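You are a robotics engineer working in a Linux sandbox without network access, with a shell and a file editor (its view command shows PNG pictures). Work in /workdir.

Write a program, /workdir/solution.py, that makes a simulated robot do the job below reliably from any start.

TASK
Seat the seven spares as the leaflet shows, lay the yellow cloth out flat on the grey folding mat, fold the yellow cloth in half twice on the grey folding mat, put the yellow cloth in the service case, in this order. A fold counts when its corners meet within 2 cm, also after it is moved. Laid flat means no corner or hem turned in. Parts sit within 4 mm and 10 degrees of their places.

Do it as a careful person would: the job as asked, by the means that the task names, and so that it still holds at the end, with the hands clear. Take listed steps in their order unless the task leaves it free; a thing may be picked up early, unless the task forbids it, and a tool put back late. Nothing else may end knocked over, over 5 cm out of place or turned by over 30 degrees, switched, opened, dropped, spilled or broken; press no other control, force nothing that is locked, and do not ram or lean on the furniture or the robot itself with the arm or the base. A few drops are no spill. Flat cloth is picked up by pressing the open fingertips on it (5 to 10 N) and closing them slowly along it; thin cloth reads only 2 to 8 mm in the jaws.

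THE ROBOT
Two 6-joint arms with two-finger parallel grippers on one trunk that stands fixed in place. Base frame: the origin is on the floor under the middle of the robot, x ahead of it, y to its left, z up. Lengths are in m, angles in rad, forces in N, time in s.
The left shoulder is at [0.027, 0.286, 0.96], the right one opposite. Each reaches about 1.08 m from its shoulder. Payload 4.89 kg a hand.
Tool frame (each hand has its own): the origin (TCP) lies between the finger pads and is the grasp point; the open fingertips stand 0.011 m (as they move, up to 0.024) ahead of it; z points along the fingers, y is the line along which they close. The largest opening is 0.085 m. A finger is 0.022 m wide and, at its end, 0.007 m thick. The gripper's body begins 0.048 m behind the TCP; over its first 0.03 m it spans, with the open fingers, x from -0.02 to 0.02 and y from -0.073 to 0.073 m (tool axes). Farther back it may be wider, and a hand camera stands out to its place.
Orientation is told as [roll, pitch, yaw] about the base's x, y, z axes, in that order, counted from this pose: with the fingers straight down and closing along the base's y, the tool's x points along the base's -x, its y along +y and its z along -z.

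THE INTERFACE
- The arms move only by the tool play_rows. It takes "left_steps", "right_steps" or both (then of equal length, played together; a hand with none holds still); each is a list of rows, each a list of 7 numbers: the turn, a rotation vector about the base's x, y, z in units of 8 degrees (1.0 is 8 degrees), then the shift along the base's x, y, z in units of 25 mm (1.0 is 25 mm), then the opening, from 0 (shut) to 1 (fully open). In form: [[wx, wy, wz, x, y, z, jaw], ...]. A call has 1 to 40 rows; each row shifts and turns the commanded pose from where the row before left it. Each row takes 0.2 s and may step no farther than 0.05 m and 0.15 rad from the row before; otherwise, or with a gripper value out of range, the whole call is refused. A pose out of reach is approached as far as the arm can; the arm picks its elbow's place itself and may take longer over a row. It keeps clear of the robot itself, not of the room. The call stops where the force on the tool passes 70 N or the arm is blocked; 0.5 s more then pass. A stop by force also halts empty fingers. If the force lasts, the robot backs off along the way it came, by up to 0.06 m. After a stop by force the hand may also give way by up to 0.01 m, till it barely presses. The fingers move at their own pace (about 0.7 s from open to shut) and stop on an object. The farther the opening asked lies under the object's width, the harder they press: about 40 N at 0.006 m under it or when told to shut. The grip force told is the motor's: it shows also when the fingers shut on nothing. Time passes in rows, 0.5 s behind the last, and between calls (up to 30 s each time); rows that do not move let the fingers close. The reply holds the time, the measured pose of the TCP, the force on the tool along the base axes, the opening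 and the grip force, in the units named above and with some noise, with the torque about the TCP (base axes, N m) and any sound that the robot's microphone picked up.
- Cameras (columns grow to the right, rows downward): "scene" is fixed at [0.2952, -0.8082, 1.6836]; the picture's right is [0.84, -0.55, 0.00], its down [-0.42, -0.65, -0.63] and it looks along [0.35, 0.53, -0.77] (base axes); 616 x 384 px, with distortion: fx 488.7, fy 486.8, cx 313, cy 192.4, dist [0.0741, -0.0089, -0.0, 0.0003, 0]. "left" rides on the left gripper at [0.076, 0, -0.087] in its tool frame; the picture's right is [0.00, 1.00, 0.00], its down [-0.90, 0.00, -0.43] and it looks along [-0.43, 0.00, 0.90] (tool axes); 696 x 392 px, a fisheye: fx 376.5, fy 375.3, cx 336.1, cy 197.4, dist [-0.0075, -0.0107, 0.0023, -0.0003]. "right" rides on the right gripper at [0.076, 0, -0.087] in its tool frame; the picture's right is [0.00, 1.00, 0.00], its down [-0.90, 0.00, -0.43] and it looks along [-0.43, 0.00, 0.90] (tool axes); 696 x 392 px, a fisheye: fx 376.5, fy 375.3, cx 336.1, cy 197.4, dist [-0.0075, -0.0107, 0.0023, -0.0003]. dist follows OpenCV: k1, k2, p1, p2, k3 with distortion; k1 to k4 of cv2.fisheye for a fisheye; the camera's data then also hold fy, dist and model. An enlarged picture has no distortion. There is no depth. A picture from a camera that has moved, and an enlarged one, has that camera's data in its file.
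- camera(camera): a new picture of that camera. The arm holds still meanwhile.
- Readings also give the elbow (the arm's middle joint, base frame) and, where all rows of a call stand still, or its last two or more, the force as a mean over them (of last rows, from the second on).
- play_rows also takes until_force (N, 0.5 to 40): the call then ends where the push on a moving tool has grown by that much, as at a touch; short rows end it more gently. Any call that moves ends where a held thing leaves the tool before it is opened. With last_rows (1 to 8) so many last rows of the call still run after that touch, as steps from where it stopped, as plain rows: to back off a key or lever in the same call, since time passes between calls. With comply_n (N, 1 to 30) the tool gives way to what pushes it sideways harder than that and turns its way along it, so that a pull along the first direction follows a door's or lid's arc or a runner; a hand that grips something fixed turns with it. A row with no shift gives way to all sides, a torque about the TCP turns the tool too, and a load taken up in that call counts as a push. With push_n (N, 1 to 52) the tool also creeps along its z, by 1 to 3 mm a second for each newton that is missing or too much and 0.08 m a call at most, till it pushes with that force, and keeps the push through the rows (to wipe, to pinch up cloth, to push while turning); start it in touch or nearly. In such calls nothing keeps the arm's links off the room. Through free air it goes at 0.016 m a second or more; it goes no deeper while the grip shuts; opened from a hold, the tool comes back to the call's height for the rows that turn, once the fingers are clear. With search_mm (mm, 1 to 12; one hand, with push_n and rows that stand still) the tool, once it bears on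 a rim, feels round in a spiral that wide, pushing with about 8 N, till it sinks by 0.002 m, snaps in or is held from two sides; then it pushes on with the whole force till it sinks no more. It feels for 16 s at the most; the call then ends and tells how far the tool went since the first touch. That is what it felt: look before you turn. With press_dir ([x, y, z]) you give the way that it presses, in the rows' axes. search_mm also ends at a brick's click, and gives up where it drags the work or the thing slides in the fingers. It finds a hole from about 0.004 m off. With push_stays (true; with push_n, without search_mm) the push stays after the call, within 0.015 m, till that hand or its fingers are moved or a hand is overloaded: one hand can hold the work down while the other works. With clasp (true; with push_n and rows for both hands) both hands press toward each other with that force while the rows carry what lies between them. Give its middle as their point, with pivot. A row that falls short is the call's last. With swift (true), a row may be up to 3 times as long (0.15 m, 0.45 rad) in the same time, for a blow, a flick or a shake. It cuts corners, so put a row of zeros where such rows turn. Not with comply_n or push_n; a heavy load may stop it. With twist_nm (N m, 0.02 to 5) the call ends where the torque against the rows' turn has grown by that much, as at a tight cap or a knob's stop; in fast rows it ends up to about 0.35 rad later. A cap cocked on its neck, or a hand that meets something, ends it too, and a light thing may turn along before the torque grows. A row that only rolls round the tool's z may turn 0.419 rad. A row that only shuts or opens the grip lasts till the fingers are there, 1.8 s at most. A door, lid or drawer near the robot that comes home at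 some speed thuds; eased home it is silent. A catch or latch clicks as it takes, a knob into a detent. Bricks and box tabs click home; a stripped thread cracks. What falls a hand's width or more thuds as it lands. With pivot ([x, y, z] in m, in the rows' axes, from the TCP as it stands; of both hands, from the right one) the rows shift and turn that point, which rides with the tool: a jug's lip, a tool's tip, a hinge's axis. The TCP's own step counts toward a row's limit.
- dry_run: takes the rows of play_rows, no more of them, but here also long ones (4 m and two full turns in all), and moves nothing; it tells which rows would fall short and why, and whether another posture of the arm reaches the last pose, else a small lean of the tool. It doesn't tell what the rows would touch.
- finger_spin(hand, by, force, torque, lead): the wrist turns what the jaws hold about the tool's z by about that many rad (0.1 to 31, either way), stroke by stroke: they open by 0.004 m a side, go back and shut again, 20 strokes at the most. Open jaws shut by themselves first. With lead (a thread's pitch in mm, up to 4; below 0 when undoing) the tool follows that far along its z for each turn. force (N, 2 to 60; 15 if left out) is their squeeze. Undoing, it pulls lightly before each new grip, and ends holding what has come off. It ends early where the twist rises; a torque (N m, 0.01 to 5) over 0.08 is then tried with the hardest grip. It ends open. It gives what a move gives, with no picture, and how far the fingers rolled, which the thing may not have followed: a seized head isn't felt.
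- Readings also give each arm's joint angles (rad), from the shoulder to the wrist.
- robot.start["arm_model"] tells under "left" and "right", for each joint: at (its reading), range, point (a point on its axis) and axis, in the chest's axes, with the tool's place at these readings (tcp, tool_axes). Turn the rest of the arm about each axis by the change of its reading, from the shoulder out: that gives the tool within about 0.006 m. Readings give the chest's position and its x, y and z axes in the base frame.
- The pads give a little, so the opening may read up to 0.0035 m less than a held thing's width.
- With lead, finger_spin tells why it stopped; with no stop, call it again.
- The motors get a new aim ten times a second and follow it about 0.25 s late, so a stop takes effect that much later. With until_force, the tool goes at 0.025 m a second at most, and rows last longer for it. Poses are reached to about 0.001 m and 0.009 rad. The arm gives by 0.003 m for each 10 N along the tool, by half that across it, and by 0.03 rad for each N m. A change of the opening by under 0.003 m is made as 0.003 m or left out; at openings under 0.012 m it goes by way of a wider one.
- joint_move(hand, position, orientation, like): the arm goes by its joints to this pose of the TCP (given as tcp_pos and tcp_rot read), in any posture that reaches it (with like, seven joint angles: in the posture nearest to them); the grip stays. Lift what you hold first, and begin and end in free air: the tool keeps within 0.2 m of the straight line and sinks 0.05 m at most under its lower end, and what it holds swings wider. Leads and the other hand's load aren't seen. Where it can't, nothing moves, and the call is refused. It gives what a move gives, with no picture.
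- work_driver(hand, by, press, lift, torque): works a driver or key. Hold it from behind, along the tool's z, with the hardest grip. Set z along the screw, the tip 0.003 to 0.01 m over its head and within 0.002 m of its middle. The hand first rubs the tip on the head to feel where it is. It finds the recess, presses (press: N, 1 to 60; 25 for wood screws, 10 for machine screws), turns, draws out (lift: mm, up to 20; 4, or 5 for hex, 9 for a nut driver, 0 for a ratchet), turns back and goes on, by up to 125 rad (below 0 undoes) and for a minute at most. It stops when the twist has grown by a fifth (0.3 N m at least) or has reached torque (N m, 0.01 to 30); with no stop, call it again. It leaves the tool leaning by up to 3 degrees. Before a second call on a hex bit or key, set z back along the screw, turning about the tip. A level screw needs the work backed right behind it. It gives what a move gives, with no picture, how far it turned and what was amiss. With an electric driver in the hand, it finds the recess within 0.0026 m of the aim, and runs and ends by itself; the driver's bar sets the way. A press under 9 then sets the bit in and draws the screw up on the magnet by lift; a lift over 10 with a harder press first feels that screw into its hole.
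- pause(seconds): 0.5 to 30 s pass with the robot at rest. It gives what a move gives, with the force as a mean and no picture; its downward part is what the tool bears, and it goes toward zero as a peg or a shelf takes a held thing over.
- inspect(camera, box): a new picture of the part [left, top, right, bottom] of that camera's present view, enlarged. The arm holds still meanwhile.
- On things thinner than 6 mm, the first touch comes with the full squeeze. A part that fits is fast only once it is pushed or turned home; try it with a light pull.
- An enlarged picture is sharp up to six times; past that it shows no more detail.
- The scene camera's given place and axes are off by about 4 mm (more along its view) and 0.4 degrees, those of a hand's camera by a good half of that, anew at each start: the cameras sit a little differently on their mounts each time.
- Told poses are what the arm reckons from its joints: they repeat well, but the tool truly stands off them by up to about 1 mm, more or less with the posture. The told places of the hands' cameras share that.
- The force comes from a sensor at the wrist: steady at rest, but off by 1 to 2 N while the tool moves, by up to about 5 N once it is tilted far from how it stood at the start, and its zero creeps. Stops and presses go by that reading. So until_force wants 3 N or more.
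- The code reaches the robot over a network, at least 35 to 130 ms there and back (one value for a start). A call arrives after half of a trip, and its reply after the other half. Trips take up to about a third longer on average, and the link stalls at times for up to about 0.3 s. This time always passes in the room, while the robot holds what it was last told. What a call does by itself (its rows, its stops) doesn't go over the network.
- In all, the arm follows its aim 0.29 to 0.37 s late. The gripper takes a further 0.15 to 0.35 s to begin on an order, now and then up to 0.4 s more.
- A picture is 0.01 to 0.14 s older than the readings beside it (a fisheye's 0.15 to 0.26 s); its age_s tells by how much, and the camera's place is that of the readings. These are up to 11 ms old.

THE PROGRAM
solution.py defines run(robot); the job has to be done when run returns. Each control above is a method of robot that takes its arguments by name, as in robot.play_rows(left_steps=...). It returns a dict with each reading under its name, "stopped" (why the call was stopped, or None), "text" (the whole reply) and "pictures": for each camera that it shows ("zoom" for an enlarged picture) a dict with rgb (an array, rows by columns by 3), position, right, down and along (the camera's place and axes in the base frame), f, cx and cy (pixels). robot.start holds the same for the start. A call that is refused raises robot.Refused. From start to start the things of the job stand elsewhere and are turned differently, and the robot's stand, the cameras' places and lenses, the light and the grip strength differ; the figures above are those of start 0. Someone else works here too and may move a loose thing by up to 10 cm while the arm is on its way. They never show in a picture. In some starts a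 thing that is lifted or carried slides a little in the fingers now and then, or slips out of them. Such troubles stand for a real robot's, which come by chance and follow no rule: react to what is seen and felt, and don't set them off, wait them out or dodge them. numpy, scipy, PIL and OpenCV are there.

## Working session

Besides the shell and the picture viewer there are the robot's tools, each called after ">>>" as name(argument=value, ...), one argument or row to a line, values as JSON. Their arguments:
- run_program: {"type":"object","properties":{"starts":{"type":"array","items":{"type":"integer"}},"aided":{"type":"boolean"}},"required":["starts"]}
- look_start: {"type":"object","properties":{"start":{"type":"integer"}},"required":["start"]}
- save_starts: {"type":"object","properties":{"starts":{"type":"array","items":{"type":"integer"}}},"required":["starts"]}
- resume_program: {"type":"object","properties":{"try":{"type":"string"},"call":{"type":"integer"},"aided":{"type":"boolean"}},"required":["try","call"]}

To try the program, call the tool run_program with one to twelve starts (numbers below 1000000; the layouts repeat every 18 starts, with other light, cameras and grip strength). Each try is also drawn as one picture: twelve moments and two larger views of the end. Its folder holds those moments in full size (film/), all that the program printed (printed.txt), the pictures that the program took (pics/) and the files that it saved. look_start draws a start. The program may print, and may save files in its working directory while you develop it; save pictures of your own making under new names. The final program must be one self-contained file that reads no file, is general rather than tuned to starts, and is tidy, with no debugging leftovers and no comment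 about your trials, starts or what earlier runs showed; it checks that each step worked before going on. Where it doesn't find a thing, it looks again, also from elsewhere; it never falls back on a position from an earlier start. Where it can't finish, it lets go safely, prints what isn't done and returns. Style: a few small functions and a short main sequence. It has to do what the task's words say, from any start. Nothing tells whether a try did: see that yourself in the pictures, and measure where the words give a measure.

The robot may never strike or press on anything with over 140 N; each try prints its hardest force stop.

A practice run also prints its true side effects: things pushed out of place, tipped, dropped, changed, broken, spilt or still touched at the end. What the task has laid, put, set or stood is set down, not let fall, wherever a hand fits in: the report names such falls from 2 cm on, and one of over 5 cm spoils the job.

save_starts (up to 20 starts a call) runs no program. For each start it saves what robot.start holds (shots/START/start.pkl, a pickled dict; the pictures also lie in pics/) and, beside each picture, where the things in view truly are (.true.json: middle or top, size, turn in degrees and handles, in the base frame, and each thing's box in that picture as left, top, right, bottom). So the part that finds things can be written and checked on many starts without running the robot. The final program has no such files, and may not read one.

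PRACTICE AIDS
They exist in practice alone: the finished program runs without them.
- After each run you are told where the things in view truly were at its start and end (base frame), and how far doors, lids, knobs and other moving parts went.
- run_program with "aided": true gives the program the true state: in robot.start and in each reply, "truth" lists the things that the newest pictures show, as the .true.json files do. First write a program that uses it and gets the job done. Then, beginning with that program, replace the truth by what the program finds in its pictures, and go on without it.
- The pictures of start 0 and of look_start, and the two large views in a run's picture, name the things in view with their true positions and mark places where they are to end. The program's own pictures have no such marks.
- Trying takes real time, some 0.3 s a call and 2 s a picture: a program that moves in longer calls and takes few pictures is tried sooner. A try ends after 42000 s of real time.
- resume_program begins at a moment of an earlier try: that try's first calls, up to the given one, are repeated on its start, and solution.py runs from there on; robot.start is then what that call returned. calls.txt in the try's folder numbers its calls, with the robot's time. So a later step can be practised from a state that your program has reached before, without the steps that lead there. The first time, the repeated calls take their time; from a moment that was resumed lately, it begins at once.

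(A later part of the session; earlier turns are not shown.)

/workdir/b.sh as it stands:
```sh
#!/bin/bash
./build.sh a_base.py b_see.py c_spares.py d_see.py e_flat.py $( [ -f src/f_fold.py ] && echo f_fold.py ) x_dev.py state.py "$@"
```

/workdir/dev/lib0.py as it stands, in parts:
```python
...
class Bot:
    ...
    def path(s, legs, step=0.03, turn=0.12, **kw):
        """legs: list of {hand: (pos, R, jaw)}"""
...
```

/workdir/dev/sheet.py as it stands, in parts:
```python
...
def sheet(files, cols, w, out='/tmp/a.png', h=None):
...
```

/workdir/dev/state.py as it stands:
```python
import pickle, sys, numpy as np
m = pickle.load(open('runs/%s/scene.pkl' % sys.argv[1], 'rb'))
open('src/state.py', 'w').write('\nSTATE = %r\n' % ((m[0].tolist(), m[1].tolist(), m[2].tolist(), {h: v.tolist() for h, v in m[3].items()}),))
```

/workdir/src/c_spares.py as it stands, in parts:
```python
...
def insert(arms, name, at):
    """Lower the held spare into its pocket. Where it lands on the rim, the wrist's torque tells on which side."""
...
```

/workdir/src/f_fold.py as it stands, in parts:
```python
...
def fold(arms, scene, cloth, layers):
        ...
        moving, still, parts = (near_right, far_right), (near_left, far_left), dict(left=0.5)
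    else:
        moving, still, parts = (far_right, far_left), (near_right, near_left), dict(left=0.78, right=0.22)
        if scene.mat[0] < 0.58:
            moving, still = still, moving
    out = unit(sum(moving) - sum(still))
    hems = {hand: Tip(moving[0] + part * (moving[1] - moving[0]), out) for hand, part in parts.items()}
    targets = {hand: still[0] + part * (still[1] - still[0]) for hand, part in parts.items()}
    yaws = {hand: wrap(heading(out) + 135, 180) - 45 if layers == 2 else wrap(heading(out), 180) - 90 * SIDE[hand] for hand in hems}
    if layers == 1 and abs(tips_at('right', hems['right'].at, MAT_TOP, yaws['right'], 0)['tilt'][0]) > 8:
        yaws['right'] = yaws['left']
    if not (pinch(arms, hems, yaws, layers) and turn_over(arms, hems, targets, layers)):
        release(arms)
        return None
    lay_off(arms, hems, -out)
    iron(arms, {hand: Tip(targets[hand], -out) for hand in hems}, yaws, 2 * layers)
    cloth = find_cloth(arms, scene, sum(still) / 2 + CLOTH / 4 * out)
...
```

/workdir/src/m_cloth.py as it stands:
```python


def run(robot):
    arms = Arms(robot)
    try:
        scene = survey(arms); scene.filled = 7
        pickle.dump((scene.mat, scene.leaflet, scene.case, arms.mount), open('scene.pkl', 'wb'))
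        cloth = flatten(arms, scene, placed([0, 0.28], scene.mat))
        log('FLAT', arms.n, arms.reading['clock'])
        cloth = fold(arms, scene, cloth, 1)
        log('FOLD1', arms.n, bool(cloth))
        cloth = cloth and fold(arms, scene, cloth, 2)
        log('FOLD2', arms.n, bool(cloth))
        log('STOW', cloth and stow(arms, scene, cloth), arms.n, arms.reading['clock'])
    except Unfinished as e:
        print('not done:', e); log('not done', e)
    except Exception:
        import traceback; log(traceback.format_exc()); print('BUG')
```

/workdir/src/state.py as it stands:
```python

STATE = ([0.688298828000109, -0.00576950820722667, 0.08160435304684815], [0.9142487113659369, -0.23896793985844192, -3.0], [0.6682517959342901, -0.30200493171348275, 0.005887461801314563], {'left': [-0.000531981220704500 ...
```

```bash
cd /workdir; sed -i 's/wrap(heading(out) + 135, 180) - 45 if layers == 2/heading(out) + 90 if layers == 2/' src/f_fold.py; ./b.sh m_cloth.py
```

```text
1404 solution.py
```

>>> run_program(
  starts=[0,1,2,3,5,8,9,13,14,17],
  aided=true,
)

```text
start 0: the program ran to its end; ended at 678 s after 318 calls; force stops 0; side effects: none; picture: runs/040_start0/film.png
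truly, at the start (base frame, m): oil bottle middle [0.934, -0.503, 0.782], turned -118.0 degrees; grease pot middle [0.675, -0.454, 0.762], turned -106.0 degrees; filter cartridge middle [0.686, -0.575, 0.764], turned 101.0 degrees; spare relay middle [0.744, -0.593, 0.762], turned -172.0 degrees; shock absorber middle [0.751, -0.52, 0.77], turned -180.0 degrees; suction cup middle [0.637, -0.559, 0.761], turned 163.0 degrees; suction cup middle [0.776, -0.453, 0.761], turned 144.0 degrees; yellow cloth middle [0.683, 0.315, 0.757], its own corners [[0.713, 0.378, 0.741], [0.668, 0.319, 0.741], [0.639, 0.185, 0.741], [0.685, 0.328, 0.776]], 21% lying open; grey folding mat top [0.688, -0.007, 0.742], turned -90.0 degrees; case top [0.611, -0.3, 0.744], turned -90.0 degrees
truly, at the end (base frame, m): oil bottle middle [0.934, -0.503, 0.782], turned -118.0 degrees; grease pot middle [0.675, -0.454, 0.762], turned -106.0 degrees; filter cartridge middle [0.686, -0.575, 0.764], turned 101.0 degrees; spare relay middle [0.744, -0.593, 0.762], turned -172.0 degrees; shock absorber middle [0.751, -0.52, 0.77], turned -180.0 degrees; suction cup middle [0.637, -0.559, 0.761], turned 163.0 degrees; suction cup middle [0.776, -0.453, 0.761], turned 144.0 degrees; yellow cloth middle [0.555, 0.048, 0.753], its own corners [[0.548, 0.145, 0.743], [0.535, 0.191, 0.741], [0.489, -0.024, 0.741], [0.527, -0.115, 0.743]], 32% lying open; grey folding mat top [0.688, -0.007, 0.742], turned -90.0 degrees; case top [0.66, -0.289, 0.744], turned -95.0 degrees; service case middle [0.719, -0.294, 0.752], turned -95.0 degrees

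start 1: the program ran to its end; ended at 647 s after 297 calls; force stops 0; side effects: none; picture: runs/040_start1/film.png
truly, at the start (base frame, m): oil bottle middle [0.94, -0.318, 0.782], turned -106.0 degrees; grease pot middle [0.653, -0.298, 0.762], turned 153.0 degrees; filter cartridge middle [0.619, -0.382, 0.764], turned -80.0 degrees; spare relay middle [0.674, -0.489, 0.762], turned -115.0 degrees; shock absorber middle [0.721, -0.434, 0.77], turned 25.0 degrees; suction cup middle [0.855, -0.425, 0.761], turned -136.0 degrees; suction cup middle [0.769, -0.311, 0.761], turned -42.0 degrees; yellow cloth middle [0.759, 0.424, 0.756], its own corners [[0.757, 0.506, 0.741], [0.727, 0.438, 0.742], [0.779, 0.29, 0.743], [0.815, 0.422, 0.741]], 22% lying open; grey folding mat top [0.788, 0.143, 0.742], turned -90.0 degrees; case top [0.711, -0.15, 0.744], turned -90.0 degrees; service case middle [0.77, -0.15, 0.752], turned -90.0 degrees
truly, at the end (base frame, m): oil bottle middle [0.94, -0.318, 0.782], turned -106.0 degrees; grease pot middle [0.653, -0.298, 0.762], turned 153.0 degrees; filter cartridge middle [0.619, -0.382, 0.764], turned -80.0 degrees; spare relay middle [0.674, -0.489, 0.762], turned -115.0 degrees; shock absorber middle [0.721, -0.434, 0.77], turned 25.0 degrees; suction cup middle [0.855, -0.425, 0.761], turned -136.0 degrees; suction cup middle [0.769, -0.311, 0.761], turned -42.0 degrees; yellow cloth middle [0.699, 0.19, 0.748], its own corners [[0.647, 0.108, 0.751], [0.651, 0.281, 0.747], [0.599, 0.264, 0.741], [0.672, 0.272, 0.758]], 36% lying open; grey folding mat top [0.788, 0.143, 0.742], turned -90.0 degrees; case top [0.711, -0.15, 0.744], turned -90.0 degrees; service case middle [0.77, -0.15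, 0.752], turned -90.0 degrees; yellow plug middle [0.762, 0.814, 0.747], turned -90.0 degrees

start 2: the program ran to its end; ended at 523 s after 245 calls; force stops 0; side effects: none; picture: runs/040_start2/film.png
truly, at the start (base frame, m): oil bottle middle [0.721, -0.407, 0.782], turned 119.0 degrees; grease pot middle [0.813, -0.306, 0.762], turned 61.0 degrees; filter cartridge middle [0.666, -0.454, 0.764], turned -89.0 degrees; spare relay middle [0.462, -0.425, 0.762], turned 104.0 degrees; shock absorber middle [0.487, -0.337, 0.77], turned 34.0 degrees; suction cup middle [0.615, -0.368, 0.761], turned 58.0 degrees; suction cup middle [0.552, -0.362, 0.761], turned -19.0 degrees; yellow cloth middle [0.602, 0.429, 0.756], its own corners [[0.614, 0.514, 0.741], [0.58, 0.437, 0.741], [0.576, 0.295, 0.743], [0.517, 0.454, 0.744]], 29% lying open; grey folding mat top [0.638, 0.143, 0.742], turned -90.0 degrees; case top [0.561, -0.15, 0.744], turned -90.0 degrees; service case middle [0.62, -0.15, 0.752], turned -90.0 degrees
truly, at the end (base frame, m): oil bottle middle [0.721, -0.407, 0.782], turned 119.0 degrees; grease pot middle [0.813, -0.306, 0.762], turned 61.0 degrees; filter cartridge middle [0.666, -0.454, 0.764], turned -89.0 degrees; spare relay middle [0.462, -0.425, 0.762], turned 104.0 degrees; shock absorber middle [0.487, -0.337, 0.77], turned 34.0 degrees; suction cup middle [0.615, -0.368, 0.761], turned 58.0 degrees; suction cup middle [0.552, -0.362, 0.761], turned -19.0 degrees; yellow cloth middle [0.541, 0.199, 0.747], its own corners [[0.479, 0.288, 0.743], [0.464, 0.097, 0.743], [0.504, 0.287, 0.749], [0.486, 0.268, 0.746]], 35% lying open; grey folding mat top [0.638, 0.143, 0.742], turned -90.0 degrees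; case top [0.561, -0.15, 0.744], turned -90.0 degrees; service case middle [0.62, -0.15, 0.752], turned -90.0 degrees; yellow plug middle [0.612, 0.814, 0.747], turned -90.0 degrees

start 3: the program ran to its end; ended at 379 s after 175 calls; force stops 0; side effects: none; picture: runs/040_start3/film.png
truly, at the start (base frame, m): oil bottle middle [0.897, -0.367, 0.782], turned -72.0 degrees; grease pot middle [0.801, -0.446, 0.762], turned -34.0 degrees; filter cartridge middle [0.823, -0.366, 0.764], turned 146.0 degrees; spare relay middle [0.675, -0.389, 0.762], turned -39.0 degrees; shock absorber middle [0.879, -0.519, 0.77], turned 53.0 degrees; suction cup middle [0.674, -0.519, 0.761], turned -158.0 degrees; suction cup middle [0.975, -0.364, 0.761], turned 104.0 degrees; yellow cloth middle [0.827, 0.386, 0.758], its own corners [[0.811, 0.461, 0.741], [0.803, 0.382, 0.743], [0.812, 0.254, 0.743], [0.818, 0.41, 0.8]], 20% lying open; grey folding mat top [0.788, 0.093, 0.742], turned -90.0 degrees; case top [0.711, -0.2, 0.744], turned -90.0 degrees; service case middle [0.77, -0.2, 0.752], turned -90.0 degrees
truly, at the end (base frame, m): oil bottle middle [0.897, -0.367, 0.782], turned -72.0 degrees; grease pot middle [0.801, -0.446, 0.762], turned -34.0 degrees; filter cartridge middle [0.823, -0.366, 0.764], turned 146.0 degrees; spare relay middle [0.675, -0.389, 0.762], turned -39.0 degrees; shock absorber middle [0.879, -0.519, 0.77], turned 53.0 degrees; suction cup middle [0.674, -0.519, 0.761], turned -158.0 degrees; suction cup middle [0.975, -0.364, 0.761], turned 104.0 degrees; yellow cloth middle [0.798, 0.124, 0.743], its own corners [[0.66, 0.257, 0.743], [0.921, 0.252, 0.743], [0.937, -0.007, 0.751], [0.666, -0.013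, 0.751]], 100% lying open; grey folding mat top [0.788, 0.093, 0.742], turned -90.0 degrees; case top [0.711, -0.2, 0.744], turned -90.0 degrees; service case middle [0.77, -0.2, 0.752], turned -90.0 degrees; leaflet middle [1.148, -0.215, 0.873], turned -90.0 degrees

start 5: the program ran to its end; ended at 401 s after 191 calls; force stops 0; side effects: none; picture: runs/040_start5/film.png
truly, at the start (base frame, m): oil bottle middle [0.745, -0.353, 0.782], turned -79.0 degrees; grease pot middle [0.556, -0.467, 0.762], turned -44.0 degrees; filter cartridge middle [0.623, -0.359, 0.764], turned -164.0 degrees; spare relay middle [0.72, -0.419, 0.762], turned -159.0 degrees; shock absorber middle [0.656, -0.448, 0.77], turned -2.0 degrees; suction cup middle [0.812, -0.382, 0.761], turned -62.0 degrees; suction cup middle [0.687, -0.347, 0.761], turned 118.0 degrees; yellow cloth middle [0.692, 0.316, 0.759], its own corners [[0.726, 0.387, 0.741], [0.675, 0.313, 0.742], [0.617, 0.207, 0.743], [0.639, 0.377, 0.745]], 27% lying open; grey folding mat top [0.688, 0.093, 0.742], turned -90.0 degrees; case top [0.611, -0.2, 0.744], turned -90.0 degrees; service case middle [0.67, -0.2, 0.752], turned -90.0 degrees; leaflet middle [0.985, -0.148, 0.873], turned -90.0 degrees
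truly, at the end (base frame, m): oil bottle middle [0.745, -0.353, 0.782], turned -79.0 degrees; grease pot middle [0.556, -0.467, 0.762], turned -44.0 degrees; filter cartridge middle [0.623, -0.359, 0.764], turned -164.0 degrees; spare relay middle [0.72, -0.419, 0.762], turned -159.0 degrees; shock absorber middle [0.656, -0.448, 0.77], turned -2.0 degrees; suction cup middle [0.812, -0.382, 0.761], turned -62.0 degrees; suction cup middle [0.687, -0.347, 0.761], turned 118.0 degrees; yellow cloth middle [0.603, -0.192, 0.748], its own corners [[0.526, -0.145, 0.75], [0.55, -0.13, 0.766], [0.541, -0.123, 0.754], [0.542, -0.124, 0.745]], 28% lying open; grey folding mat top [0.688, 0.093, 0.742], turned -90.0 degrees; case top [0.611, -0.201, 0.744], turned -90.0 degrees; service case middle [0.67, -0.201, 0.752], turned -90.0 degrees; yellow plug middle [0.662, 0.764, 0.747], turned -90.0 degrees

start 8: the program ran to its end; ended at 754 s after 349 calls; force stops 0; side effects: none; picture: runs/040_start8/film.png
truly, at the start (base frame, m): oil bottle middle [0.915, -0.437, 0.782], turned -35.0 degrees; grease pot middle [0.866, -0.615, 0.762], turned 156.0 degrees; filter cartridge middle [0.664, -0.47, 0.764], turned -76.0 degrees; spare relay middle [0.787, -0.508, 0.762], turned 1.0 degrees; shock absorber middle [0.716, -0.5, 0.77], turned 161.0 degrees; suction cup middle [0.672, -0.546, 0.761], turned 86.0 degrees; suction cup middle [0.764, -0.58, 0.761], turned 141.0 degrees; yellow cloth middle [0.816, 0.244, 0.756], its own corners [[0.833, 0.31, 0.741], [0.793, 0.242, 0.742], [0.776, 0.12, 0.749], [0.844, 0.247, 0.774]], 20% lying open; grey folding mat top [0.788, -0.007, 0.742], turned -90.0 degrees; case top [0.711, -0.3,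 0.744], turned -90.0 degrees
truly, at the end (base frame, m): oil bottle middle [0.915, -0.437, 0.782], turned -35.0 degrees; grease pot middle [0.866, -0.615, 0.762], turned 156.0 degrees; filter cartridge middle [0.664, -0.47, 0.764], turned -76.0 degrees; spare relay middle [0.787, -0.508, 0.762], turned 1.0 degrees; shock absorber middle [0.716, -0.5, 0.77], turned 161.0 degrees; suction cup middle [0.672, -0.546, 0.761], turned 86.0 degrees; suction cup middle [0.764, -0.58, 0.761], turned 141.0 degrees; yellow cloth middle [0.707, -0.294, 0.749], its own corners [[0.643, -0.244, 0.764], [0.636, -0.23, 0.745], [0.637, -0.231, 0.747], [0.68, -0.236, 0.757]], 27% lying open; grey folding mat top [0.788, -0.007, 0.742], turned -90.0 degrees; case top [0.711, -0.3, 0.744], turned -90.0 degrees; service case middle [0.77, -0.3, 0.752], turned -90.0 degrees; yellow plug middle [0.762, 0.664, 0.747], turned -90.0 degrees

start 9: the program ran to its end; ended at 554 s after 263 calls; force stops 0; side effects: none; picture: runs/040_start9/film.png
truly, at the start (base frame, m): oil bottle middle [0.596, -0.418, 0.782], turned -74.0 degrees; grease pot middle [0.727, -0.577, 0.762], turned 83.0 degrees; filter cartridge middle [0.535, -0.46, 0.764], turned -36.0 degrees; spare relay middle [0.771, -0.384, 0.762], turned -3.0 degrees; shock absorber middle [0.689, -0.383, 0.77], turned -36.0 degrees; suction cup middle [0.827, -0.437, 0.761], turned 128.0 degrees; suction cup middle [0.541, -0.405, 0.761], turned -92.0 degrees; yellow cloth middle [0.605, 0.3, 0.759], its own corners [[0.656, 0.361, 0.741], [0.65, 0.301, 0.741], [0.52, 0.244, 0.741], [0.649, 0.259, 0.741]], 24% lying open; grey folding mat top [0.688, 0.043, 0.742], turned -90.0 degrees; case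 top [0.611, -0.25, 0.744], turned -90.0 degrees; service case middle [0.67, -0.25, 0.752], turned -90.0 degrees; leaflet middle [0.996, -0.174, 0.873], turned -104.0 degrees
truly, at the end (base frame, m): oil bottle middle [0.596, -0.418, 0.782], turned -74.0 degrees; grease pot middle [0.727, -0.577, 0.762], turned 83.0 degrees; filter cartridge middle [0.535, -0.46, 0.764], turned -36.0 degrees; spare relay middle [0.771, -0.384, 0.762], turned -3.0 degrees; shock absorber middle [0.689, -0.383, 0.77], turned -36.0 degrees; suction cup middle [0.827, -0.437, 0.761], turned 128.0 degrees; suction cup middle [0.541, -0.405, 0.761], turned -92.0 degrees; yellow cloth middle [0.604, -0.244, 0.749], its own corners [[0.545, -0.174, 0.75], [0.54, -0.189, 0.758], [0.545, -0.182, 0.757], [0.543, -0.173, 0.745]], 26% lying open; grey folding mat top [0.688, 0.043, 0.742], turned -90.0 degrees; case top [0.611, -0.25, 0.744], turned -90.0 degrees; service case middle [0.67, -0.25, 0.752], turned -90.0 degrees; yellow plug middle [0.662, 0.714, 0.747], turned -90.0 degrees

start 13: the program ran to its end; ended at 513 s after 252 calls; force stops 0; side effects: none; picture: runs/040_start13/film.png
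truly, at the start (base frame, m): oil bottle middle [0.629, -0.302, 0.782], turned 110.0 degrees; grease pot middle [0.757, -0.445, 0.762], turned -88.0 degrees; filter cartridge middle [0.938, -0.156, 0.764], turned -130.0 degrees; spare relay middle [0.847, -0.306, 0.762], turned -53.0 degrees; shock absorber middle [0.693, -0.402, 0.77], turned -120.0 degrees; suction cup middle [0.921, -0.241, 0.761], turned -131.0 degrees; suction cup middle [0.77, -0.298, 0.761], turned 11.0 degrees; yellow cloth middle [0.667, 0.476, 0.757], its own corners [[0.698, 0.539, 0.741], [0.663, 0.471, 0.741], [0.618, 0.352, 0.748], [0.591, 0.523, 0.741]], 27% lying open; grey folding mat top [0.738, 0.193, 0.742], turned -90.0 degrees; case top [0.661, -0.1, 0.744], turned -90.0 degrees; service case middle [0.72, -0.1, 0.752], turned -90.0 degrees
truly, at the end (base frame, m): oil bottle middle [0.629, -0.302, 0.782], turned 110.0 degrees; grease pot middle [0.757, -0.445, 0.762], turned -88.0 degrees; filter cartridge middle [0.938, -0.156, 0.764], turned -130.0 degrees; spare relay middle [0.847, -0.306, 0.762], turned -53.0 degrees; shock absorber middle [0.693, -0.402, 0.77], turned -120.0 degrees; suction cup middle [0.921, -0.241, 0.761], turned -131.0 degrees; suction cup middle [0.77, -0.298, 0.761], turned 11.0 degrees; yellow cloth middle [0.667, -0.076, 0.75], its own corners [[0.645, -0.011, 0.745], [0.621, -0.027, 0.751], [0.608, -0.053, 0.747], [0.613, -0.009, 0.775]], 31% lying open; grey folding mat top [0.738, 0.193, 0.742], turned -90.0 degrees; case top [0.661, -0.1, 0.744], turned -90.0 degrees; service case middle [0.72, -0.1, 0.752], turned -90.0 degrees; yellow plug middle [0.712, 0.864, 0.747], turned -90.0 degrees

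start 14: the program ran to its end; ended at 1067 s after 492 calls; force stops 0; side effects: none; picture: runs/040_start14/film.png
truly, at the start (base frame, m): oil bottle middle [0.74, -0.381, 0.782], turned -55.0 degrees; grease pot middle [0.772, -0.297, 0.762], turned 154.0 degrees; filter cartridge middle [0.901, -0.245, 0.764], turned 14.0 degrees; spare relay middle [0.696, -0.284, 0.762], turned 16.0 degrees; shock absorber middle [0.582, -0.279, 0.77], turned -59.0 degrees; suction cup middle [0.528, -0.294, 0.761], turned 20.0 degrees; suction cup middle [0.531, -0.45, 0.761], turned 20.0 degrees; yellow cloth middle [0.675, 0.438, 0.757], its own corners [[0.701, 0.497, 0.741], [0.661, 0.436, 0.742], [0.589, 0.335, 0.743], [0.711, 0.442, 0.769]], 20% lying open; grey folding mat top [0.688, 0.193, 0.742], turned -90.0 degrees; case top [0.611, -0.1, 0.744], turned -90.0 degrees; service case middle [0.67, -0.1, 0.752], turned -90.0 degrees
truly, at the end (base frame, m): oil bottle middle [0.74, -0.381, 0.782], turned -55.0 degrees; grease pot middle [0.772, -0.297, 0.762], turned 154.0 degrees; filter cartridge middle [0.901, -0.245, 0.764], turned 14.0 degrees; spare relay middle [0.696, -0.284, 0.762], turned 16.0 degrees; shock absorber middle [0.582, -0.279, 0.77], turned -59.0 degrees; suction cup middle [0.528, -0.294, 0.761], turned 20.0 degrees; suction cup middle [0.531, -0.45, 0.761], turned 20.0 degrees; yellow cloth middle [0.697, -0.06, 0.755], its own corners [[0.652, 0.007, 0.784], [0.629, -0.144, 0.752], [0.626, 0.017, 0.77], [0.635, -0.006, 0.764]], 30% lying open; grey folding mat top [0.688, 0.193, 0.742], turned -90.0 degrees; case top [0.685, -0.085, 0.744], turned -92.0 degrees; service case middle [0.744, -0.087, 0.752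], turned -92.0 degrees; yellow plug middle [0.662, 0.864, 0.747], turned -90.0 degrees

start 17: the program ran to its end; ended at 424 s after 201 calls; force stops 0; side effects: none; picture: runs/040_start17/film.png
truly, at the start (base frame, m): oil bottle middle [0.477, -0.294, 0.782], turned -4.0 degrees; grease pot middle [0.381, -0.353, 0.762], turned -58.0 degrees; filter cartridge middle [0.485, -0.496, 0.764], turned 82.0 degrees; spare relay middle [0.562, -0.474, 0.762], turned 3.0 degrees; shock absorber middle [0.65, -0.379, 0.77], turned -166.0 degrees; suction cup middle [0.568, -0.39, 0.761], turned 111.0 degrees; suction cup middle [0.623, -0.282, 0.761], turned -71.0 degrees; yellow cloth middle [0.442, 0.478, 0.756], its own corners [[0.406, 0.552, 0.741], [0.406, 0.464, 0.743], [0.455, 0.348, 0.741], [0.505, 0.466, 0.747]], 23% lying open; grey folding mat top [0.488, 0.143, 0.742], turned -90.0 degrees; case top [0.411, -0.15, 0.744], turned -90.0 degrees; service case middle [0.47, -0.15, 0.752], turned -90.0 degrees; leaflet middle [0.81, -0.159, 0.873], turned -91.0 degrees
truly, at the end (base frame, m): oil bottle middle [0.477, -0.294, 0.782], turned -4.0 degrees; grease pot middle [0.381, -0.353, 0.762], turned -58.0 degrees; filter cartridge middle [0.485, -0.496, 0.764], turned 82.0 degrees; spare relay middle [0.562, -0.474, 0.762], turned 3.0 degrees; shock absorber middle [0.65, -0.379, 0.77], turned -166.0 degrees; suction cup middle [0.568, -0.39, 0.761], turned 111.0 degrees; suction cup middle [0.623, -0.282, 0.761], turned -71.0 degrees; yellow cloth middle [0.605, 0.146, 0.748], its own corners [[0.635, 0.011, 0.743], [0.693, 0.033, 0.741], [0.64, 0.273, 0.765], [0.65, 0.281, 0.743]], 44% lying open; grey folding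 mat top [0.488, 0.143, 0.742], turned -90.0 degrees; case top [0.411, -0.15, 0.744], turned -90.0 degrees; service case middle [0.47, -0.15, 0.752], turned -90.0 degrees; leaflet middle [0.824, -0.161, 0.873], turned -94.0 degrees
```

```bash
cd /workdir; for s in 0 1 2 3 5 8 9 13 14 17; do echo "== $s"; grep -E "FLAT|FOLD|STOW|GAPS|not done|Error|SHORT|STOPPED|SOUND|in case" runs/040_start$s/log.txt | cut -c1-230; done
```

```text
== 0
  SHORT 104 right [  0.6197  -0.1912   0.7682 106.5792   0.      -1.5      0.04  ] [ 0.6177 -0.1912  0.7838] [106.5129  -1.0886  -0.2292] ["left joints allow a turn about the tool's z of: [1.222, -4.712]", "right joints allow a tu
  SHORT 110 right [  0.6173  -0.1826   0.7682 106.5792   0.      -1.5      0.04  ] [ 0.6154 -0.1829  0.7838] [106.6274  -0.4011   0.    ] ["right joints allow a turn about the tool's z of: [4.712, -1.222]"]
  SHORT 116 right [  0.6166  -0.1782   0.7682 106.5792   0.      -1.5      0.04  ] [ 0.6143 -0.1786  0.7839] [106.5129  -0.6303  -0.2865] ["right joints allow a turn about the tool's z of: [4.712, -1.396]"]
  SHORT 130 right [  0.6107  -0.1726   0.7682 125.9271  -0.      -1.5      0.04  ] [ 0.6085 -0.1741  0.7839] [125.9934  -0.4011   0.1146] ["left joints allow a turn about the tool's z of: [1.047, -4.887]", "right joints allow a tu
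  SHORT 136 right [  0.6111  -0.1724   0.7682 125.9271  -0.      -1.5      0.04  ] [ 0.61   -0.1738  0.784 ] [125.9361  -0.4011   0.    ] ["right joints allow a turn about the tool's z of: [5.061, -1.047]"]
  SHORT 142 right [  0.611   -0.1724   0.7682 125.9271  -0.      -1.5      0.04  ] [ 0.6095 -0.1737  0.7835] [125.7069  -0.1719   0.1146] ["right joints allow a turn about the tool's z of: [5.061, -1.047]"]
  STOPPED 166 stopped in row 3 (right hand): the held thing left the tool; the commanded pose is now the measured one
  SHORT 166 right [ 0.6627 -0.0964  0.8068 11.3446  0.4011 -1.4324  0.08  ] [ 0.6629 -0.0979  0.7955] [11.2873  0.1146 -2.1772] ["right joints allow a turn about the tool's z of: [2.793, -3.142]", 'stopped in row 3 (right hand): t
  STOPPED 227 stopped in row 3 (left hand): the held thing left the tool; the commanded pose is now the measured one
  SHORT 227 left [   0.5827    0.0928    0.8071 -134.1867   -0.       -1.3751    0.08  ] [0.5809 0.094  0.7962] [-134.1867    0.1146   -1.7762] ["left joints allow a turn about the tool's z of: [1.047, -5.061]", 'stopped in row 3 
FLAT 281 591.3
   GAPS [7, 7, 268, 272, 271, 269] z [0. 3. 2. 0.] 0.51
   GAPS [48, 99, 220, 261, 179, 306] z [ 0. -2. -2.  0.] 0.32
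FOLD1 315 True
FOLD2 318 False
STOW None 318 677.5
== 1
FLAT 219 464.6
   GAPS [275, 260, 5, 29, 280, 255] z [0. 1. 0. 8.] 0.51
   GAPS [275, 268, 43, 45, 263, 286] z [ 0.  7.  0. -1.] 0.57
FOLD1 247 True
   GAPS [162, 20, 46, 153, 146, 34] z [ 8.  7.  0. 15.] 0.32
  STOPPED 283 stopped in row 3 (left hand): the held thing left the tool; the commanded pose is now the measured one
  SHORT 283 left [ 0.6811  0.2123  0.809   5.0993 -0.      1.7189  0.08  ] [0.6803 0.2129 0.7986] [5.5004 0.1146 2.0054] ["left joints allow a turn about the tool's z of: [3.142, -2.793]", 'stopped in row 3 (left hand): the held t
   GAPS [173, 75, 55, 166, 164, 25] z [ 8.  4. -2. 15.] 0.36
FOLD2 290 True
STOW False 297 646.6
== 2
FLAT 153 302.0
   GAPS [267, 254, 11, 20, 274, 247] z [ 0. 12. 11.  4.] 0.5
   GAPS [268, 256, 13, 20, 276, 248] z [ 0. 12.  9.  4.] 0.5
FOLD1 185 True
   GAPS [172, 29, 176, 22, 26, 152] z [0. 0. 7. 3.] 0.34
   GAPS [192, 26, 194, 21, 26, 172] z [0. 0. 6. 3.] 0.35
FOLD2 238 True
STOW False 245 522.8
== 3
  STOPPED 163 stopped in row 3 (left hand): the held thing left the tool; the commanded pose is now the measured one
  SHORT 163 left [  0.8887   0.221    0.8083 -43.774   -0.       1.4897   0.0764] [0.8887 0.2214 0.7983] [-43.8313   0.1146   2.0054] ["left joints allow a turn about the tool's z of: [2.269, -3.665]", 'stopped in row 3 (left hand
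FLAT 170 371.7
FOLD1 175 False
FOLD2 175 False
STOW None 175 379.1
== 5
FLAT 119 233.5
   GAPS [14, 16, 254, 269, 267, 255] z [ 2.  1. 14.  0.] 0.5
   GAPS [5, 17, 268, 268, 273, 263] z [ 0.  2. 14.  0.] 0.51
FOLD1 159 True
   GAPS [6, 18, 10, 25, 8, 22] z [22. 20. 15.  0.] 0.26
FOLD2 175 True
   in case [-0.1382 -0.0654] [0.0166 0.0827]
   GAPS [33, 9, 17, 27, 27, 23] z [ 7. 23. 11.  2.] 0.28
STOW True 191 401.2
== 8
  STOPPED 88 stopped in row 16 (left hand): the held thing left the tool; the commanded pose is now the measured one
  STOPPED 240 stopped in row 2 (left hand): the held thing left the tool; the commanded pose is now the measured one
FLAT 278 592.7
   GAPS [272, 253, 2, 20, 271, 254] z [0. 0. 2. 4.] 0.51
   GAPS [272, 257, 2, 19, 271, 258] z [0. 0. 2. 2.] 0.51
FOLD1 306 True
   GAPS [49, 29, 4, 23, 45, 32] z [25.  0.  3. 15.] 0.28
  STOPPED 326 stopped in row 3 (left hand): the held thing left the tool; the commanded pose is now the measured one
   GAPS [26, 48, 4, 35, 24, 49] z [21.  0.  2. 11.] 0.28
FOLD2 333 True
   in case [-0.1287 -0.0655] [0.0242 0.0822]
   GAPS [25, 44, 2, 38, 22, 46] z [21.  2.  4. 14.] 0.27
STOW True 349 754.4
== 9
FLAT 198 405.1
   GAPS [264, 271, 10, 10, 269, 266] z [8. 4. 8. 0.] 0.51
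   GAPS [264, 271, 10, 9, 269, 266] z [8. 4. 8. 0.] 0.51
FOLD1 224 True
   GAPS [13, 17, 5, 6, 11, 19] z [ 5. 15. 13.  0.] 0.26
   GAPS [12, 14, 11, 5, 10, 17] z [ 4. 14. 11.  0.] 0.25
FOLD2 247 True
   in case [-0.1286 -0.0666] [0.0174 0.0792]
   GAPS [18, 15, 9, 5, 11, 21] z [ 7. 15. 14.  2.] 0.26
STOW True 263 553.5
== 13
  STOPPED 160 stopped in row 3 (left hand): the held thing left the tool; the commanded pose is now the measured one
  SHORT 160 left [  0.6361   0.1832   0.807  -90.1836  -0.2292  -1.6043   0.08  ] [0.6343 0.1832 0.7969] [-90.2981  -0.4011  -2.0054] ["left joints allow a turn about the tool's z of: [1.571, -4.363]", 'stopped in row 3 (left hand
FLAT 163 317.4
   GAPS [270, 251, 4, 19, 267, 254] z [ 1. 11. 11.  6.] 0.51
   GAPS [271, 262, 93, 31, 252, 290] z [0. 9. 1. 2.] 0.59
FOLD1 195 True
   GAPS [22, 75, 50, 31, 49, 50] z [0. 3. 3. 5.] 0.3
   GAPS [24, 53, 37, 37, 55, 23] z [0. 5. 2. 0.] 0.33
FOLD2 230 True
   in case [-0.1405 -0.0655] [0.0453 0.0881]
   GAPS [29, 52, 29, 44, 56, 31] z [ 2.  8.  4. 32.] 0.31
STOW True 252 513.1
== 14
  STOPPED 69 stopped in row 2 (left hand): the held thing left the tool; the commanded pose is now the measured one
  SHORT 192 right [ 0.7801  0.0058  0.7682 96.0763  0.     -1.5     0.04  ] [0.7791 0.0063 0.785 ] [96.1996 -0.4011 -0.6875] ["left joints allow a turn about the tool's z of: [1.571, -4.363]", "right joints allow a turn about the 
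  SHORT 198 right [ 0.7781  0.0114  0.7682 96.0763  0.     -1.5     0.04  ] [0.7773 0.0108 0.7849] [95.684  -0.4584 -0.4584] ["right joints allow a turn about the tool's z of: [4.363, -1.745]"]
  SHORT 204 right [ 0.7842  0.0092  0.7682 96.0763  0.     -1.5     0.04  ] [0.7842 0.0089 0.7866] [96.0277 -0.2865 -0.573 ] ["right joints allow a turn about the tool's z of: [4.363, -1.745]"]
  STOPPED 323 stopped in row 3 (left hand): the held thing left the tool; the commanded pose is now the measured one
  SHORT 323 left [  0.7475   0.2057   0.8063 -88.923    0.1146   1.7189   0.08  ] [0.7476 0.2057 0.7968] [-88.8085  -0.1146   2.2918] ["left joints allow a turn about the tool's z of: [1.571, -4.363]", 'stopped in row 3 (left hand
  STOPPED 344 stopped in row 3 (left hand): the held thing left the tool; the commanded pose is now the measured one
  SHORT 344 left [ 0.7476  0.2031  0.8062 88.8658 -0.1146 -1.4897  0.08  ] [0.7473 0.2031 0.7923] [88.923   0.1146 -2.1772] ["left joints allow a turn about the tool's z of: [4.712, -1.396]", 'stopped in row 3 (left hand): the hel
FLAT 395 836.3
   GAPS [9, 14, 272, 254, 265, 261] z [4. 6. 0. 9.] 0.48
   GAPS [26, 28, 263, 256, 281, 239] z [ 0.  8.  0. 10.] 0.51
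FOLD1 431 True
   GAPS [174, 33, 172, 35, 31, 143] z [16.  9.  0. 10.] 0.32
  STOPPED 451 stopped in row 3 (left hand): the held thing left the tool; the commanded pose is now the measured one
  SHORT 451 left [  0.6536   0.287    0.8083 -56.2645  -0.2292   1.6043   0.08  ] [0.654  0.287  0.7995] [-56.2645  -0.1719   2.0054] ["left joints allow a turn about the tool's z of: [2.094, -4.014]", 'stopped in row 3 (left hand
   GAPS [167, 26, 169, 26, 29, 145] z [16.  4.  0.  7.] 0.33
FOLD2 470 True
   in case [-0.1152 -0.09  ] [0.0444 0.1186]
   GAPS [156, 25, 162, 29, 31, 139] z [41.  9. 27. 21.] 0.3
STOW True 492 1067.1
== 17
FLAT 169 344.9
  SHORT 180 left [  0.6664   0.221    0.8411 -93.4494  -0.1146 -45.2064   0.04  ] [0.6666 0.221  0.7916] [-93.3921  -0.1146 -45.0918] ['right hand out of reach, approached as far as the arm can: row 14 (row 14: joint 3 at its end 
  SHORT 180 right [ 0.6585  0.0697  0.8412 87.0896 -0.1146 45.1491  0.04  ] [0.647  0.0701 0.791 ] [87.0896 -0.1146 45.0918] ['right hand out of reach, approached as far as the arm can: row 14 (row 14: joint 3 at its end (1 is at 
  SHORT 181 left [  0.5945   0.2247   0.8327 -93.1322   0.       2.       0.    ] [0.6668 0.2212 0.8632] [-93.3921  -0.1146 -44.9772] ['right hand out of reach, approached as far as the arm can: row 2 (row 2: joint 3 at its end (1
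  SHORT 181 right [ 0.5867  0.0737  0.8327 86.8678  0.     -2.      0.    ] [0.6457 0.0685 0.8274] [86.975   0.0573 44.8053] ['right hand out of reach, approached as far as the arm can: row 2 (row 2: joint 3 at its end (1 is at th
   GAPS [18, 27, 258, 270, 265, 265] z [ 0. 17. 22.  0.] 0.49
   GAPS [62, 25, 247, 270, 263, 252] z [ 0. -2. 22.  0.] 0.44
FOLD1 198 True
FOLD2 201 False
STOW None 201 423.6
```

```bash
cd /workdir; cat > dev/tail.py <<'EOF'
import sys, glob
sys.path.insert(0, 'dev'); from sheet import sheet
import cv2, numpy as np
run, n = sys.argv[1], int(sys.argv[2]); files = []
for s in sys.argv[3:]:
    f = sorted(glob.glob('runs/%s_start%s/sv_*.jpg' % (run, s)))[-n:]
    ims = []
    for x in f:
        im = cv2.resize(cv2.imread(x), (360, 360), interpolation=cv2.INTER_AREA); cv2.putText(im, s + ':' + x.split('sv_')[1][:-4], (3, 22), 0, 0.8, (255, 255, 255), 2); ims.append(im)
    files += [np.zeros((360, 360, 3), np.uint8)] * (n - len(ims)) + ims
sheet(files, n, min(300, 1800 // n))
EOF
python3 dev/tail.py 040 8 0 1 2 3 5 8 9 13 14 17
```

```text
(no output)
```

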